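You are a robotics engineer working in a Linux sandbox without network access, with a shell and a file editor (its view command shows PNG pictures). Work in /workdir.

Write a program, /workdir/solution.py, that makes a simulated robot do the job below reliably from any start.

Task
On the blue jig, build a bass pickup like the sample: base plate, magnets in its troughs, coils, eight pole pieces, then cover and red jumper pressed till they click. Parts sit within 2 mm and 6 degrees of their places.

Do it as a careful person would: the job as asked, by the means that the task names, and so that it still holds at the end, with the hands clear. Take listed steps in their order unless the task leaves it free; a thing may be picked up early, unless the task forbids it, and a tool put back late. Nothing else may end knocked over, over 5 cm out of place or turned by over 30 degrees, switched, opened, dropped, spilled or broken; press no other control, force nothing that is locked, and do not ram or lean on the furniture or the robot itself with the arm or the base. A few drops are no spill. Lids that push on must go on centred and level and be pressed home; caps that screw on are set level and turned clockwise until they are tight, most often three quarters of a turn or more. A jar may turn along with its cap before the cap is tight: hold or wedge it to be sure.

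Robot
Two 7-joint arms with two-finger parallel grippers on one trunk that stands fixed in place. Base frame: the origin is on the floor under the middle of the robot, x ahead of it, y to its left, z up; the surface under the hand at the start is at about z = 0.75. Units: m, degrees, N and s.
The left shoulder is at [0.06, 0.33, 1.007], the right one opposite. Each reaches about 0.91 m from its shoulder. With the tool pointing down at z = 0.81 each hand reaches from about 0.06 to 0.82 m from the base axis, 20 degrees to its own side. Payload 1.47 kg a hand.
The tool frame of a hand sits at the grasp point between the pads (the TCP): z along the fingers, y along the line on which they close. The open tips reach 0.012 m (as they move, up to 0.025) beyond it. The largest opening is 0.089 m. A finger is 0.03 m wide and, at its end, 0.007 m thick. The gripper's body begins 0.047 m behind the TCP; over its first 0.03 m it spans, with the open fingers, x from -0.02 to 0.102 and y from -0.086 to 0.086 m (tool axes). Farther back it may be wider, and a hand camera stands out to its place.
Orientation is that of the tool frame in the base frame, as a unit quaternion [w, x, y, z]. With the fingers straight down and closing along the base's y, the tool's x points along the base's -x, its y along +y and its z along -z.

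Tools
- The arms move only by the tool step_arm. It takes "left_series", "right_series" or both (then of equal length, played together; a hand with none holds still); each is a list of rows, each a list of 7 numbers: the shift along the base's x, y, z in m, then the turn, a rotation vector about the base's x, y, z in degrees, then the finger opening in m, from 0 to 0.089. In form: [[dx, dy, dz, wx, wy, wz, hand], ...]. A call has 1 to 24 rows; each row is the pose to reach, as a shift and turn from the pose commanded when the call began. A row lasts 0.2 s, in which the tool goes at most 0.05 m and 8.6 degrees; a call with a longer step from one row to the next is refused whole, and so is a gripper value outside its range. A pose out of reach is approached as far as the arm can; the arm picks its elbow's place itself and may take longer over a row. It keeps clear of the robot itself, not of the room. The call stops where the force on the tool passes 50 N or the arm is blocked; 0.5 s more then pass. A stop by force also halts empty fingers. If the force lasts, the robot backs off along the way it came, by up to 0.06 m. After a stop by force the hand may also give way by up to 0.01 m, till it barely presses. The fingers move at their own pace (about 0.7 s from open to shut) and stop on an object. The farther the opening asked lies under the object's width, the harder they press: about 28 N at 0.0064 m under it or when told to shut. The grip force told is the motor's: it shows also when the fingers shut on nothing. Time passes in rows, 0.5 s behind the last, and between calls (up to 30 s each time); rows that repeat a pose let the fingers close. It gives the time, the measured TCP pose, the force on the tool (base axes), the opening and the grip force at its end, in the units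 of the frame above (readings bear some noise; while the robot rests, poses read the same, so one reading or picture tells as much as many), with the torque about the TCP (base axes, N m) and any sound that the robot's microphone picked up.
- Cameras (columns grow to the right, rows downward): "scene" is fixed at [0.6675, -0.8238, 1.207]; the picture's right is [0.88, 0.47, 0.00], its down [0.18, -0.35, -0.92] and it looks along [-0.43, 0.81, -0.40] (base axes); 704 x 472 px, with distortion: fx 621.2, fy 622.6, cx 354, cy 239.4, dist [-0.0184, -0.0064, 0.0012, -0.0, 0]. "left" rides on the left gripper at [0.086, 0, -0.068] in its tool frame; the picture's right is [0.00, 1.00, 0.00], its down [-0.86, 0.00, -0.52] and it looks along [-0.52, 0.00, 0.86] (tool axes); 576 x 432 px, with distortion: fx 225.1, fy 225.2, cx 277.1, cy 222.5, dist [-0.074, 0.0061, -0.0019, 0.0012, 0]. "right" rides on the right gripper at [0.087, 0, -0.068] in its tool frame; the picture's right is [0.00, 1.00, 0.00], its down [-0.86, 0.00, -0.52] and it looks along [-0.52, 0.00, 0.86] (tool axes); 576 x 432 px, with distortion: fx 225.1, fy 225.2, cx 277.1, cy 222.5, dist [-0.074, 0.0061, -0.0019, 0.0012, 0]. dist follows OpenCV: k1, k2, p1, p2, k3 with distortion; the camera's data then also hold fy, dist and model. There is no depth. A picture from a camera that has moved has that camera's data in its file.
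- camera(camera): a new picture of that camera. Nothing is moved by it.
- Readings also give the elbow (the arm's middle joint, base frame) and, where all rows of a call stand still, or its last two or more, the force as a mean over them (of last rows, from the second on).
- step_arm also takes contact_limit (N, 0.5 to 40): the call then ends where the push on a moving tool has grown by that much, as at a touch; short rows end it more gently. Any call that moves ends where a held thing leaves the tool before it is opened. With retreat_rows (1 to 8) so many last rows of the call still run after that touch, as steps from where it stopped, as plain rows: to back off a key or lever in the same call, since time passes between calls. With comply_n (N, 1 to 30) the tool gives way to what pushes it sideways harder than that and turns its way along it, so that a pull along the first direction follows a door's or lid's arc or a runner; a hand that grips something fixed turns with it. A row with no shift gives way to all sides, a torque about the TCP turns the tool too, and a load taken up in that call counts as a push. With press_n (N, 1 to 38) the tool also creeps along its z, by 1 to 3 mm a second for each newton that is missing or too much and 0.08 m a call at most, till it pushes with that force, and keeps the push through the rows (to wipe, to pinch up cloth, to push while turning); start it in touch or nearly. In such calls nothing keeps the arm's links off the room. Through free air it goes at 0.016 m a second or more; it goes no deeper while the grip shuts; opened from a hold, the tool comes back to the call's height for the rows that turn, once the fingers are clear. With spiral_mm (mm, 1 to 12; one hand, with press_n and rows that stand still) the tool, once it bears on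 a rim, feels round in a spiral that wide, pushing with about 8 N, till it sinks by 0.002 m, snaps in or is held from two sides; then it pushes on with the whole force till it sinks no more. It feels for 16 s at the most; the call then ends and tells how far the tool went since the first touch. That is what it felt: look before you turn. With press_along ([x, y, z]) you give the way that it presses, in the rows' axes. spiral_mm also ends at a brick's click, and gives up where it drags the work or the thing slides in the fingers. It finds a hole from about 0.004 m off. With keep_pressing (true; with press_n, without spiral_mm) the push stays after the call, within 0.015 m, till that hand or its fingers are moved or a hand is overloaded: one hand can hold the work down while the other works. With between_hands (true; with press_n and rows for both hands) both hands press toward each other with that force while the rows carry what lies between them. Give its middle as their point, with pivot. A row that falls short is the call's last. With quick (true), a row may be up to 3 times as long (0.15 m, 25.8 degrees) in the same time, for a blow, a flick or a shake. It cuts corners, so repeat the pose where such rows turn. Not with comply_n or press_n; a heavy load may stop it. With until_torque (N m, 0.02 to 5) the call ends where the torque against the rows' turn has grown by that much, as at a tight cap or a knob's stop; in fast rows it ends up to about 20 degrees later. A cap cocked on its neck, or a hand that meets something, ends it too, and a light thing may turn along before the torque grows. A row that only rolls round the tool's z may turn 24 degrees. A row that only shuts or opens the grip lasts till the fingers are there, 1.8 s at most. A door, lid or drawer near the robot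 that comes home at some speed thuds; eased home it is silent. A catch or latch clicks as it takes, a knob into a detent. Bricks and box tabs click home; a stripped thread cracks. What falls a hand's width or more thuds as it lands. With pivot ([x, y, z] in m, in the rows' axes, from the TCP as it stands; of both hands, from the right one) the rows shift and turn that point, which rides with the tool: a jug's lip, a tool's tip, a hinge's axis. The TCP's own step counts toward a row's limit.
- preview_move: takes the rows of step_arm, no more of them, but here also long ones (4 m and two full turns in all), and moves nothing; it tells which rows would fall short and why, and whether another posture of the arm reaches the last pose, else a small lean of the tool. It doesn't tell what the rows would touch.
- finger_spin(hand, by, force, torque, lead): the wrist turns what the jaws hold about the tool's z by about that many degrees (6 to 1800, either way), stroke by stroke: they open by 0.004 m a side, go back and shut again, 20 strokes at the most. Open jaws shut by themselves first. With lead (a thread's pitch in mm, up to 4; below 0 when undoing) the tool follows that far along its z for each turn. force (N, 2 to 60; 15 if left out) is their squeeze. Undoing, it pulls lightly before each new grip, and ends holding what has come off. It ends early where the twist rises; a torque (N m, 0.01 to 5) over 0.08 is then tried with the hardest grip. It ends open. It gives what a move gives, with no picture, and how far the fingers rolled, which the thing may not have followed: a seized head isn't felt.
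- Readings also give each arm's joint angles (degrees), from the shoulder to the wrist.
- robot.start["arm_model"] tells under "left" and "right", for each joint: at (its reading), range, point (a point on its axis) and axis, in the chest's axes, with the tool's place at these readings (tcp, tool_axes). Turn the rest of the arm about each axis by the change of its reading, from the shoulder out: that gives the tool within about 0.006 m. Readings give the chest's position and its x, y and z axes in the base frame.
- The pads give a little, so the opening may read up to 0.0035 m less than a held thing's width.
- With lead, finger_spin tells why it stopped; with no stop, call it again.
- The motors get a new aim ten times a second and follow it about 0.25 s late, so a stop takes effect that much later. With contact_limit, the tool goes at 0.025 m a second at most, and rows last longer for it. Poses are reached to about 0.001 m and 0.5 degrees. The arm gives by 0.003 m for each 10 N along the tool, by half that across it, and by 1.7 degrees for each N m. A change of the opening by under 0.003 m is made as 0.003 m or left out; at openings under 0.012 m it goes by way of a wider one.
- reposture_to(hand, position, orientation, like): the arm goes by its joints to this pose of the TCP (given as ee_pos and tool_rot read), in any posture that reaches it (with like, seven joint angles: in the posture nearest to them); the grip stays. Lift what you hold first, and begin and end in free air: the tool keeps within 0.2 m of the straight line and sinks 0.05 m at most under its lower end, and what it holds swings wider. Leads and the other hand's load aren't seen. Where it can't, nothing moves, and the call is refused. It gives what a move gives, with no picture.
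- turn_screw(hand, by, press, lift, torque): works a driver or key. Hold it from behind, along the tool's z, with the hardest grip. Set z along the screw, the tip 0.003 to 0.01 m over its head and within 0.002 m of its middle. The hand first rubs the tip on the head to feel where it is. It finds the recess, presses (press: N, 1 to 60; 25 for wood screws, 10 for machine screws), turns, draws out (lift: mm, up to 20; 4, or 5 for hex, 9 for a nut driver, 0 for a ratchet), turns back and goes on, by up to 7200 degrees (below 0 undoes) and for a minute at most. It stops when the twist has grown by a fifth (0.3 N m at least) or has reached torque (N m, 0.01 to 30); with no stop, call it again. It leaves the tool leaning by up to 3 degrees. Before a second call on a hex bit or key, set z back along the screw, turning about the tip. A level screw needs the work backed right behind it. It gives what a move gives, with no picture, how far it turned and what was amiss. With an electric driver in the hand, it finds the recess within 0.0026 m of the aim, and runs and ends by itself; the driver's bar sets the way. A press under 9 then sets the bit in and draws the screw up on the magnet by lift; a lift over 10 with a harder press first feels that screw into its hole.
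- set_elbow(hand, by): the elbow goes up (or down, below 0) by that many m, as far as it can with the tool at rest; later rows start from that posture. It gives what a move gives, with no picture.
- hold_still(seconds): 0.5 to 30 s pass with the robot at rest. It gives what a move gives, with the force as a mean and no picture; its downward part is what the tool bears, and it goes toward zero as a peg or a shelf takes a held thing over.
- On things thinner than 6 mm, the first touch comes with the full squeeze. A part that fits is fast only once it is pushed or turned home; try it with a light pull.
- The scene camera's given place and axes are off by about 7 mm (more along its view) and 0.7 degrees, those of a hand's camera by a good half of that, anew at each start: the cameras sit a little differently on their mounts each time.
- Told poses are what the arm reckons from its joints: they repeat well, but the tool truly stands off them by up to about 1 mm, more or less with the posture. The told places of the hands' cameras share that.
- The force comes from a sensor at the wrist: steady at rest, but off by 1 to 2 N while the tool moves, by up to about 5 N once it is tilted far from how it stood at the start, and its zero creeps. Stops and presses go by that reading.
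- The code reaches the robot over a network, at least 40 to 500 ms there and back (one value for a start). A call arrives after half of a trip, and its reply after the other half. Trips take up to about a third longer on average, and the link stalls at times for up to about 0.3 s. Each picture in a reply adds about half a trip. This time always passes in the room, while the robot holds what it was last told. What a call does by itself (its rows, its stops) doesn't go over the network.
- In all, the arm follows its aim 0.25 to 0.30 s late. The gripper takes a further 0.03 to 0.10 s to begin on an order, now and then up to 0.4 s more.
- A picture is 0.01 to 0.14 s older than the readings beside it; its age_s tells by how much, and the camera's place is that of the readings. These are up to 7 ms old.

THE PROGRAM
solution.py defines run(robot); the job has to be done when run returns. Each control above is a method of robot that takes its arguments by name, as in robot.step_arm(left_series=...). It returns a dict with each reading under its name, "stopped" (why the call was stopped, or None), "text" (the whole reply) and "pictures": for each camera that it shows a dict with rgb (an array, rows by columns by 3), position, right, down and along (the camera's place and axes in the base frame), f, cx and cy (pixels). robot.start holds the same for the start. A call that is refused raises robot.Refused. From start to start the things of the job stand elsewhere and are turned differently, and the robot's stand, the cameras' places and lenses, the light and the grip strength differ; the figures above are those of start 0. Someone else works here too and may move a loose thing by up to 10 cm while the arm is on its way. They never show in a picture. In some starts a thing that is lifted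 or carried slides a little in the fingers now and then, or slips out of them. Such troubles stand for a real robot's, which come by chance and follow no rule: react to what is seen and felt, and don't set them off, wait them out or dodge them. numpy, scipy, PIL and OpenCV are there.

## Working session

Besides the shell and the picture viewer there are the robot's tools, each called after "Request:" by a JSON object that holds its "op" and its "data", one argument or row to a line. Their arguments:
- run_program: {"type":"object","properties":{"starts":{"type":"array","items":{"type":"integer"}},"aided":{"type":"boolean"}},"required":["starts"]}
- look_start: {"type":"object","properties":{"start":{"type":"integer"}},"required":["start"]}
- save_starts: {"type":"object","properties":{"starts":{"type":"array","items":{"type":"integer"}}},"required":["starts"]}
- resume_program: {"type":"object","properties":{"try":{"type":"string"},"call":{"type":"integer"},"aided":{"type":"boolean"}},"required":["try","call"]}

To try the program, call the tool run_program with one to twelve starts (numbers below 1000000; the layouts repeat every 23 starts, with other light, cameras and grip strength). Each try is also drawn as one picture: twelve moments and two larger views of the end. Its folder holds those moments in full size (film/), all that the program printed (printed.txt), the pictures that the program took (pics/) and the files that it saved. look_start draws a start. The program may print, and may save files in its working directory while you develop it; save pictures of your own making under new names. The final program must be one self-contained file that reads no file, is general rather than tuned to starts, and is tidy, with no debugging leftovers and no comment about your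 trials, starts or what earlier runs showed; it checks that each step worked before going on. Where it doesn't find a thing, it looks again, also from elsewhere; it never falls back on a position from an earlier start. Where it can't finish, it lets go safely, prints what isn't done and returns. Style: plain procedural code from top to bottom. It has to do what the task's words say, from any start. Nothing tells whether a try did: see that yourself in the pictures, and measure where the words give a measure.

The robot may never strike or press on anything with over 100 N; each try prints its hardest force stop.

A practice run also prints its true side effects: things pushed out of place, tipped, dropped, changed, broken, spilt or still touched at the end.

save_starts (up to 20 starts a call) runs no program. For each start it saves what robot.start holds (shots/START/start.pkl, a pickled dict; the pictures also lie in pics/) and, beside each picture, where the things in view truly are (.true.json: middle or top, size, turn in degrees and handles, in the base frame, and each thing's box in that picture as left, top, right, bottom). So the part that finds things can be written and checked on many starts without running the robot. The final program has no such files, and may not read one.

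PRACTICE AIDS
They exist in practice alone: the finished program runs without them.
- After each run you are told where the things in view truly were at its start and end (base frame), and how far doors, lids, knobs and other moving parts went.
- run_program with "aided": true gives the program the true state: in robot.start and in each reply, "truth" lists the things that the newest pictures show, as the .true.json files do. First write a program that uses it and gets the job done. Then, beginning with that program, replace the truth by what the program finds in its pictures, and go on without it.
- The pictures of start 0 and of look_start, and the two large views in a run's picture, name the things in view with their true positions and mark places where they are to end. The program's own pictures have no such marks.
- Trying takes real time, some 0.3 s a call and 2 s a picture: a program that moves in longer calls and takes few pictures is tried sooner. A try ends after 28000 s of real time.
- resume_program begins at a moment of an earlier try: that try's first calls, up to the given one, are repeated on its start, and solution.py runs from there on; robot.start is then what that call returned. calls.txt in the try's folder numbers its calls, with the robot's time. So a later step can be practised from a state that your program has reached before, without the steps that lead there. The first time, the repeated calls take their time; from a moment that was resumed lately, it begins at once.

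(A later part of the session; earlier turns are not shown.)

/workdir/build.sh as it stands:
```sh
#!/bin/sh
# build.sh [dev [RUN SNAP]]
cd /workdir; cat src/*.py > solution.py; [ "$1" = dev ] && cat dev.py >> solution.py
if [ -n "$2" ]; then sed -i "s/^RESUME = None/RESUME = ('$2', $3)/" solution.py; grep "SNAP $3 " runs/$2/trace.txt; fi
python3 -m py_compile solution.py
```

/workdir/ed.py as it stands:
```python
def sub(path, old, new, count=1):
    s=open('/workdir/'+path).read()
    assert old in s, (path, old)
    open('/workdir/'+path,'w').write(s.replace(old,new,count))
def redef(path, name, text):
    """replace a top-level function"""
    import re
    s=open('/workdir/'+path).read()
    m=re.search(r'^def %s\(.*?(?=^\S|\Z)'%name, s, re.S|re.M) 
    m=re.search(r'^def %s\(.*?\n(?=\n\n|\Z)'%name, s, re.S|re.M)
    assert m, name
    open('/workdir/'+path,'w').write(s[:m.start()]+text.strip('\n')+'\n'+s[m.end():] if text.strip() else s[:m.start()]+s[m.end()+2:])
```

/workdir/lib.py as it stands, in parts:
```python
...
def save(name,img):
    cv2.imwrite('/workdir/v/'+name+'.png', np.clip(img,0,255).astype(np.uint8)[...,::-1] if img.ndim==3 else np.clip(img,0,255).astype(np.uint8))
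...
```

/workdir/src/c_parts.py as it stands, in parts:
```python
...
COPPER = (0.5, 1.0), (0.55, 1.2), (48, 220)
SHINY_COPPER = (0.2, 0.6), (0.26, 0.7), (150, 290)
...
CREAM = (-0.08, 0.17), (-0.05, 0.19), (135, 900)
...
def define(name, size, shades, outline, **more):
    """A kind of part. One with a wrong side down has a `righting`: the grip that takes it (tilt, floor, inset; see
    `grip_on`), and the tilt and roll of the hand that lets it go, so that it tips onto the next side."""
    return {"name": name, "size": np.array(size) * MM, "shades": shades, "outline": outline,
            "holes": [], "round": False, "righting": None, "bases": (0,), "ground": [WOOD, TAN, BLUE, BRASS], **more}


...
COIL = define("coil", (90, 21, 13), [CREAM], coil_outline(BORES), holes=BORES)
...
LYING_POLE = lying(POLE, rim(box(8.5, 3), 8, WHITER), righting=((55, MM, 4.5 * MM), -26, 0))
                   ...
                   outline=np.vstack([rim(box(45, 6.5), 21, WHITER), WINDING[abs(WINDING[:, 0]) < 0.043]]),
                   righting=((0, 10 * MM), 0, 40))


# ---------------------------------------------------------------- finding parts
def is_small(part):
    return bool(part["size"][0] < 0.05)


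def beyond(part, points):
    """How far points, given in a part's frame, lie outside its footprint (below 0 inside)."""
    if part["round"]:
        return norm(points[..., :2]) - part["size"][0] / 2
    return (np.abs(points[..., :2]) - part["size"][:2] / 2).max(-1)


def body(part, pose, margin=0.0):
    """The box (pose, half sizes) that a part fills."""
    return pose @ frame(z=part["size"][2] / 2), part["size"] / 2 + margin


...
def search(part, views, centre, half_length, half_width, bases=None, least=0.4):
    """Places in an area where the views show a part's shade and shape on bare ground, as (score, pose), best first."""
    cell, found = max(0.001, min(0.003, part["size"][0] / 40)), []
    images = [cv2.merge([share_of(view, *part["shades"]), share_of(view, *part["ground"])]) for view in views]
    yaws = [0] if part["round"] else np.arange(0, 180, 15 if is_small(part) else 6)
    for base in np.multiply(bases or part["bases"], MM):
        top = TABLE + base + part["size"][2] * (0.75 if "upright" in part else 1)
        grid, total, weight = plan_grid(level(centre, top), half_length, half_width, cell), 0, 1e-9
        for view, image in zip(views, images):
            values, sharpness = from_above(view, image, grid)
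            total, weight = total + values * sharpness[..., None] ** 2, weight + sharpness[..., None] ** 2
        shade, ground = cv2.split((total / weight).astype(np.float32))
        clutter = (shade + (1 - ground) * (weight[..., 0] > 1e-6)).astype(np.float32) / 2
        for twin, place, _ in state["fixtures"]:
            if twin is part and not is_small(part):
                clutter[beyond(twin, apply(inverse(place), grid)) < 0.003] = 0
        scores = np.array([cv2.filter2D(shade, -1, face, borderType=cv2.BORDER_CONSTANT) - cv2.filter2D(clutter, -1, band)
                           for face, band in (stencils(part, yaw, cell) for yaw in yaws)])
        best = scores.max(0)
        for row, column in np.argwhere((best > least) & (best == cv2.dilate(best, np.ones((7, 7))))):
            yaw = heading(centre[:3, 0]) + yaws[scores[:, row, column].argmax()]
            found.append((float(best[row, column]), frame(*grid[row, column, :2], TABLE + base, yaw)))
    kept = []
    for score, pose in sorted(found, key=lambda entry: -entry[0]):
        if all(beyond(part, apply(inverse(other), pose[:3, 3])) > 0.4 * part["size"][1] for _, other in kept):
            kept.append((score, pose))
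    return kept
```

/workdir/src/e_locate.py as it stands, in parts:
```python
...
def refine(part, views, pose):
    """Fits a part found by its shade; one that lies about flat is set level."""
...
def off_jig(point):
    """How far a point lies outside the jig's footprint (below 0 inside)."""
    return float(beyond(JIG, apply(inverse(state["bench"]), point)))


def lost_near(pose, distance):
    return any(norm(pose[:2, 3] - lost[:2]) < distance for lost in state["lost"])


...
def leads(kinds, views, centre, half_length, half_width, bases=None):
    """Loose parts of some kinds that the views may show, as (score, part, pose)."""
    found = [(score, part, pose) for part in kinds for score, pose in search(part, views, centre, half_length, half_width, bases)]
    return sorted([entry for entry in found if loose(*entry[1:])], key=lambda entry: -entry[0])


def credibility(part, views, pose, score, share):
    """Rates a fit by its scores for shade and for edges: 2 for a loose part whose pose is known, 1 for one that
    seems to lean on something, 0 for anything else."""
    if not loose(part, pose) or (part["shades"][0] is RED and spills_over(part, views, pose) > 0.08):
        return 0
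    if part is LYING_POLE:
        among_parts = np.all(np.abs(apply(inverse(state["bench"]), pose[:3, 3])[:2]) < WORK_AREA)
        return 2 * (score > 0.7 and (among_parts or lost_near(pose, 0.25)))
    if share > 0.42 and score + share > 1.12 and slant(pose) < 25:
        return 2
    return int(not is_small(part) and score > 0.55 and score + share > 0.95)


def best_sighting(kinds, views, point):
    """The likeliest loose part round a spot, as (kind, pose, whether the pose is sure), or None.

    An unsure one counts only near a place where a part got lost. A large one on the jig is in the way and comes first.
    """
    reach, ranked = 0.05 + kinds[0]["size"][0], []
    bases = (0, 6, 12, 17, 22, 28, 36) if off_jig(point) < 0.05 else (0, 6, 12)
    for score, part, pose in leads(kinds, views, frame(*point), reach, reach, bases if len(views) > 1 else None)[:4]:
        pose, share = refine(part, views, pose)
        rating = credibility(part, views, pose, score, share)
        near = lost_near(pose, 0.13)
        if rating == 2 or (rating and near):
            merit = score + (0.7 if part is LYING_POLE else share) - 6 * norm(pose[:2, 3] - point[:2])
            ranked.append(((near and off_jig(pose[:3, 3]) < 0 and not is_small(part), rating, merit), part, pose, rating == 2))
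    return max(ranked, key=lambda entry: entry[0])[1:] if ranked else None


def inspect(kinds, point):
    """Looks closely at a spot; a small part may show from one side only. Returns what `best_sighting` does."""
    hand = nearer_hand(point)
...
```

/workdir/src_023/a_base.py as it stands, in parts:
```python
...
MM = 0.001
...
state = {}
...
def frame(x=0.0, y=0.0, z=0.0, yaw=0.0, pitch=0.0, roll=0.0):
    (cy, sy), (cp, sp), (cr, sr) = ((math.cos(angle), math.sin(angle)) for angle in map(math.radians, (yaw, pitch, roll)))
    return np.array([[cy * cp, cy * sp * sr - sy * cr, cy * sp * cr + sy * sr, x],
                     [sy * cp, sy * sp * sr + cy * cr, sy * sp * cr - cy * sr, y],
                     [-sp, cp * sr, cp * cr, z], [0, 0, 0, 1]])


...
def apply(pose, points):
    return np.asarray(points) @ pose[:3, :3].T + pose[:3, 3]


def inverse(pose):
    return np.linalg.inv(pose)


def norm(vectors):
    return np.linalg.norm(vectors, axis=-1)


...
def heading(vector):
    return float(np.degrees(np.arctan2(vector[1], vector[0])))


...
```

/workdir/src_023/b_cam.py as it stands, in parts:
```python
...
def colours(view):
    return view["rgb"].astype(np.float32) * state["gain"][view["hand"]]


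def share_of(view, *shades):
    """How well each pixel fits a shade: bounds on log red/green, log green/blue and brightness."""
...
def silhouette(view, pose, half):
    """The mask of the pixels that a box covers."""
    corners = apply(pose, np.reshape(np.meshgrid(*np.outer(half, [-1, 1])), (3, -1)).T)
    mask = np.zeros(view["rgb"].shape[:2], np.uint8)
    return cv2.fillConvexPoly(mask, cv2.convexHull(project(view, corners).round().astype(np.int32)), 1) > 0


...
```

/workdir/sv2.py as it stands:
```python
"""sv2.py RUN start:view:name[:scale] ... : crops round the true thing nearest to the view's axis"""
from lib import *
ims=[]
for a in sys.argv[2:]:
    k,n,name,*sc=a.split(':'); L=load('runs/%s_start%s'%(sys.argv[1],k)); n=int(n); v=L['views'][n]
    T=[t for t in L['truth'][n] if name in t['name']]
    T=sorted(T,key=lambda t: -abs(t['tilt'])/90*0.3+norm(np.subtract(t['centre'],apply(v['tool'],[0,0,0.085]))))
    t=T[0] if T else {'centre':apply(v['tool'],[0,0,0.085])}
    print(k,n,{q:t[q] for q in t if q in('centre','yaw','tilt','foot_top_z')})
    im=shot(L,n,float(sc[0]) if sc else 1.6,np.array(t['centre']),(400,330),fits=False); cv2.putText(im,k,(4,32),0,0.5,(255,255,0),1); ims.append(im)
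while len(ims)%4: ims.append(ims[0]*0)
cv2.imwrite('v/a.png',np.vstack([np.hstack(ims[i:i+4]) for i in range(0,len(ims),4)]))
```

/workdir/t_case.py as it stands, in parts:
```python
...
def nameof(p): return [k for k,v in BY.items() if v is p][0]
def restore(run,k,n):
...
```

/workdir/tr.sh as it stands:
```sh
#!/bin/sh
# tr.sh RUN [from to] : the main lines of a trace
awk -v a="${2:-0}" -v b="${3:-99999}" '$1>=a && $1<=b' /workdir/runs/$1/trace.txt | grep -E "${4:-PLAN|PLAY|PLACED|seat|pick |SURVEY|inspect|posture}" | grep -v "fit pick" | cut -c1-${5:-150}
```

View /workdir/v/a.png

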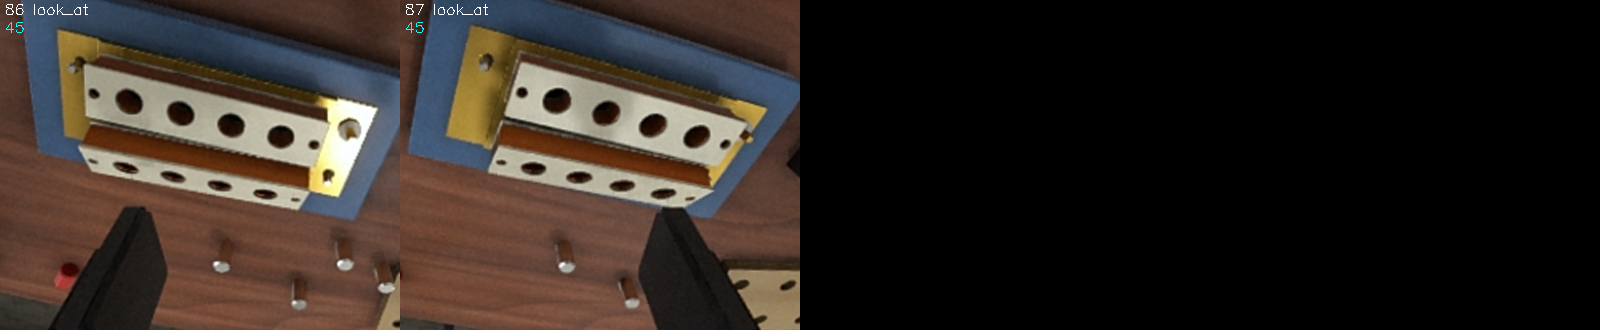

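```bash
cd /workdir && cat t_all.py; cat > /tmp/e2.py <<'EOF'
import sys; sys.path.insert(0,'/workdir')
from ed import *
sub('src/c_parts.py','''        for twin, place, _ in state["fixtures"]:
            if twin is part and not is_small(part):
                clutter[beyond(twin, apply(inverse(place), grid)) < 0.003] = 0
''','')
sub('src/c_parts.py','''                   righting=((0, 10 * MM), 0, 40))
''','''                   righting=((0, 10 * MM), 0, 40))
LEANING_COIL = define("coil", (90, 19, 16), [CREAM, COPPER, SHINY_COPPER], None)
''')
sub('src/c_parts.py','''    yaws = [0] if part["round"]''','''    for view, image in zip(views, images) if part is LEANING_COIL else ():
        for fitted, place, _ in state["fixtures"]:
            if fitted is COIL:
                image[silhouette(view, *body(COIL, place, MM))] = 0, 1
    yaws = [0] if part["round"]''')
EOF
python3 /tmp/e2.py; cat > /tmp/t1.py <<'EOF'
import sys; sys.path.insert(0,'/workdir')
from t_case import *
for k,n in (('45',87),('45',95),('45',93)):
    L,point=restore('023',k,n); views=L['views'][n-1:n+1]
    print(k,n,[(round(s,2),np.round(p[:3,3]*1000),round(heading(p[:3,0]))) for s,p in search(LEANING_COIL,views,frame(*point),0.14,0.14,(0,6,12,17,22,28,36),0.3)[:3]])
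EOF
python3 /tmp/t1.py
```

```text
"""t_all.py RUNGLOB part [shard]: best_sighting on every close pair of views, for one kind, against the truth"""
from t_case import *
NAME={'base':'base plate','magnet':'magnet bar','coil':'wound coil','pole':'pole piece','cover':'pickup cover','red':'red jumper'}
name=sys.argv[2]; kinds=KINDS[name]; tot=0; hit=0
for d in sorted(glob.glob('runs/%s*'%sys.argv[1])):
    L=load(d); snap=0; out=[]
    for l in open(d+'/trace.txt'):
        w=l.split()
        if w[2]=='SNAP': snap=int(w[3])
        if w[2]!='inspect' or w[3]!=name: continue
        last=int(w[1][1:])
        while L['views'][last]['tag']!='look_at': last-=1
        views=L['views'][last-1:last+1]
        S=pickle.loads(L['snaps'][snap]['state']); state.update(S); old=state['bench']; state['bench']=level((S['jig']['left']+S['jig']['right'])/2)
        state['fixtures']=[(BY[p],a if p=='STAND' else state['bench']@inverse(old)@a,b) for p,a,b in S['fixtures']]; state['missed']=[]
        point=np.array(re.search(r'\[(.*?)\]',l).group(1).split(),float)/1000
        state['lost']=[point]; groups=[views]+[[v] for v in views]*is_small(kinds[0])
        g,r=next(((i,r) for i,gr in enumerate(groups) if (r:=best_sighting(kinds,gr,point))),(0,None))
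        T=[t for n in (last-1,last) for t in L['truth'][n] if t['name']==NAME[name] and loose(kinds[0],frame(*t['centre'],t['yaw']))]
        tot+=1
        if r is None:
            near=[t for t in T if norm(np.subtract(t['centre'],point)[:2])<0.04+kinds[0]['size'][0]/2]
            if near: out.append('v%d MISS t%d'%(last,near[0]['tilt']))
            continue
        c=apply(r[1],[0,0,r[0]['size'][2]/2]); t=min(T,key=lambda t:norm(np.subtract(t['centre'],c)),default=None)
        e=99 if t is None else norm(np.subtract(t['centre'],c)[:2])*1000
        wrong=t is not None and (r[0]['righting'] is not None)!=(45<t['tilt']<135)
        if e>4.5 or not r[2] or g or wrong: out.append('v%d %s %s g%d e%.0f t%s'%(last,nameof(r[0]),'sure' if r[2] else 'vague',g,e,t and t['tilt']))
        else: hit+=1
    if out: print(d[5:].replace('_start','/'),'; '.join(out),flush=True)
print(name,hit,'of',tot,'plain hits')
45 87 [(0.68, array([646.,   1., 778.]), 48), (0.46, array([631.,  10., 756.]), 48)]
45 95 [(0.65, array([644.,  -1., 778.]), 48), (0.46, array([631.,  10., 756.]), 48)]
45 93 [(0.54, array([651.,   0., 778.]), 42), (0.4, array([746., -88., 750.]), 36)]
```

```bash
cd /workdir && cat > /tmp/e3.py <<'EOF'
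import sys; sys.path.insert(0,'/workdir')
from ed import *
redef('src/e_locate.py','best_sighting','''
def best_sighting(kinds, views, point):
    """The likeliest loose part round a spot, as (kind, pose, whether the pose is sure), or None.

    An unsure one counts only near a place where a part got lost. A large one on the jig is in the way and comes first.
    """
    reach, ranked = 0.05 + kinds[0]["size"][0], []
    bases = (0, 6, 12, 17, 22, 28, 36) if off_jig(point) < 0.05 else (0, 6, 12)
    found = leads(kinds, views, frame(*point), reach, reach, bases if len(views) > 1 else None)[:4]
    if kinds[0] is COIL and state["lost"]:
        found += leads([LEANING_COIL], views, frame(*point), reach, reach, bases)[:2]
    for score, part, pose in found:
        pose, share = (pose, 0) if part is LEANING_COIL else refine(part, views, pose)
        rating, near = credibility(part, views, pose, score, share), lost_near(pose, 0.13)
        if rating == 2 or (rating and near):
            merit = score + (0.7 if part is LYING_POLE else share) - 6 * norm(pose[:2, 3] - point[:2])
            ranked.append(((near and off_jig(pose[:3, 3]) < 0 and not is_small(part), rating, merit), part, pose, rating == 2))
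    return max(ranked, key=lambda entry: entry[0])[1:] if ranked else None
''')
sub('src/e_locate.py','''    if share > 0.42 and score''','''    if part is LEANING_COIL:
        return int(score > 0.6)
    if share > 0.42 and score''')
EOF
python3 /tmp/e3.py; (python3 t_all.py 023 coil > /tmp/a.txt 2>&1 &  python3 t_all.py 022 coil > /tmp/b.txt 2>&1; wait); cat /tmp/a.txt /tmp/b.txt | cut -c1-250
```

```text
023/29 v88 LEANING_COIL vague g0 e420 t0
023/45 v87 LEANING_COIL vague g0 e6 t26; v95 LEANING_COIL vague g0 e5 t26
coil 63 of 71 plain hits
coil 73 of 73 plain hits
```

```bash
cd /workdir && ./tr.sh 023_start29 0 99999 "PLAN|inspect coil|OWN|sighted coil|SNAP" 130 | grep -B5 -A6 " v88 " | head -20; python3 sv2.py 023 29:87:coil 29:88:coil
```

```text
 467 v80   sighted coil check_for_fallen [  0. -11.] False
 470 v82 inspect coil [720.  39. 750.] COIL [721.0 93.4 762.2|-13.9 12.0 85.6]
 470 v82 PLAN left direct tilt 17 skew 0  clash 0.0 
 511 v86   sighted coil secure [ 0. 12.] True
 511 v86 SNAP 4 call 314
 515 v88 inspect coil [720.  39. 750.] None
 575 v108 inspect coil [712. 411. 750.] COIL [711.0 411.8 749.9|-0.0 0.0 122.7]
 575 v108 PLAN left direct tilt -8 skew 0  clash 0.0 
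 597 v109   OWN DROP row 7 of 40 at [708.3 331.4 831.6]
 603 v111 inspect coil [710. 330. 750.] SIDE_COIL [685.5 326.6 749.9|-0.0 -0.0 155.8]
 603 v111 PLAN left tip tilt 0 skew 0  clash 0.0 [-290.  -40.   31.]
 629 v114 inspect coil [678. 302. 750.] COIL [680.0 302.6 749.4|-0.0 0.0 150.2]
29 87 {'centre': [0.726, 0.004, 0.779], 'yaw': -90.0, 'tilt': 0, 'foot_top_z': [0.773, 0.786]}
29 88 {'centre': [0.726, 0.004, 0.779], 'yaw': -90.0, 'tilt': 0, 'foot_top_z': [0.773, 0.786]}
```

View /workdir/v/a.png

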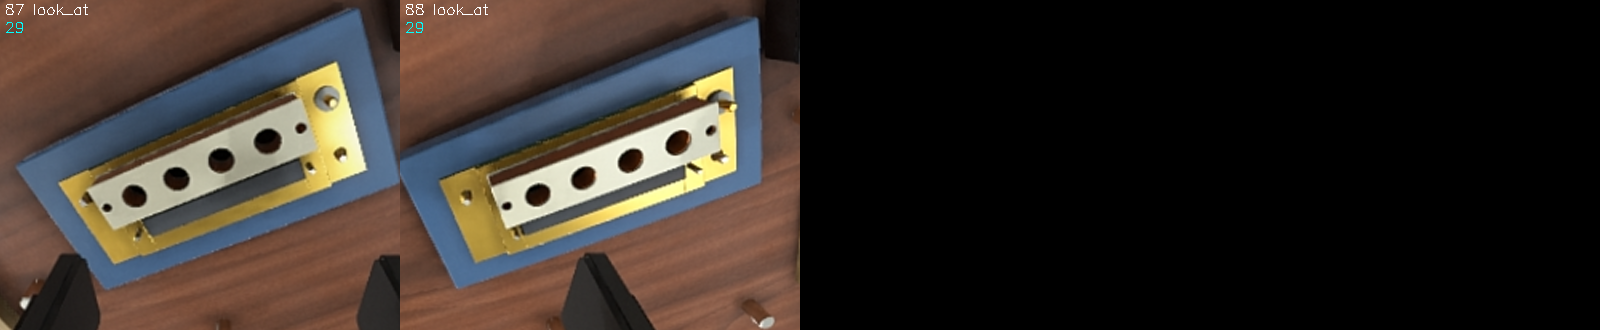

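```bash
cd /workdir && cat > /tmp/t1.py <<'EOF'
import sys; sys.path.insert(0,'/workdir')
from t_case import *
L,point=restore('023','29',88); views=L['views'][87:89]
print([(nameof(p),np.round(a[:3,3]*1000)) for p,a,b in state['fixtures']])
r=search(LEANING_COIL,views,frame(*point),0.14,0.14,(0,6,12,17,22,28,36),0.3)
print([(round(s,2),np.round(p[:3,3]*1000),round(heading(p[:3,0]))) for s,p in r[:3]])
ims=[]
for v in views:
    im=colours(v).copy(); s=share_of(v,*LEANING_COIL['shades'])
    for p,a,b in state['fixtures']:
        if p is COIL: s[silhouette(v,*body(COIL,a,MM))]=0
    im[s>0.5]=(0,255,0); ims.append(im)
save('a',np.hstack(ims))
EOF
python3 /tmp/t1.py
```

```text
[('JIG', array([715.,   4., 750.])), ('PIN', array([728.,  60., 750.])), ('PIN', array([702., -52., 750.])), ('STAND', array([ 730., -313.,  750.])), ('PLATE', array([715.,   4., 766.])), ('PIN', array([704.,  45., 766.])), ('PIN', array([727.,  45., 766.])), ('PIN', array([704., -38., 766.])), ('PIN', array([727., -38., 766.])), ('PIN', array([728., -53., 766.])), ('MAGNET', array([726.,   4., 768.])), ('MAGNET', array([704.,   3., 768.])), ('COIL', array([726.,   3., 773.]))]
[(0.64, array([837.,  12., 750.]), 78)]
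```

View /workdir/v/a.png

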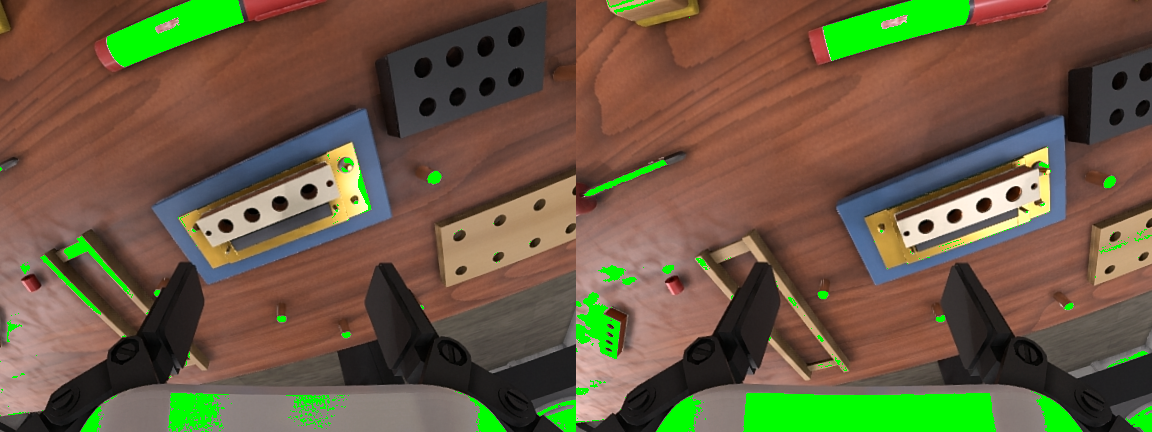

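```bash
cd /workdir && python3 - <<'EOF'
from ed import *
sub('src/e_locate.py','''        return int(score > 0.6)''','''        return int(score > 0.6 and off_jig(pose[:3, 3]) < 0)''')
sub('src/e_locate.py','''    if kinds[0] is COIL and state["lost"]:
        found += leads([LEANING_COIL], views, frame(*point), reach, reach, bases)[:2]''','''    if kinds[0] is COIL and state["lost"]:
        found += leads([LEANING_COIL], views, state["bench"], 0.12, 0.08, (17, 22, 28))[:1]''')
EOF
python3 t_all.py 023_start45 coil; python3 t_all.py 023_start29 coil; ./build.sh dev; timeout 500 python3 t_plan.py 0 3 14 21 22 2>&1 | cut -c1-220
```

```text
023/45 v87 LEANING_COIL vague g0 e6 t26; v95 MISS t26
coil 4 of 8 plain hits
coil 8 of 9 plain hits
0 L | L Lc6 | L L | L R L R L L L L | L | Lr55>L 3s
3 Lf27c20>L8 | Lf>R Lf>R | R Lf20c12>R | R8 R Rc6 R R R R R | R | Rr55>R 7s
14 Lf27>L | Lc6 Lc6 | Lf54s-36>L L | L L L L L L L L | L | Lfc4>Lr55>L 5s
21 Lf20>R | Rc18 R | Lf10>R Lf>R8 | Lf27>R8 R8 Rf20>R8 R8 R-8 R8 R8 R8 | R | Lr55>R 12s
22 Lf41P>L | L L | Lf48s-12>L L8 | L L R L R L R8 Lc11 | L | Lr55c7>L 4s
```

```bash
cd /workdir && sed -i 's/return int(score > 0.6 and off_jig/return int(score > 0.55 and off_jig/' src/e_locate.py && ./build.sh dev && grep -n "^DROPS" solution.py
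```

```text
1665:DROPS = 0.0
```

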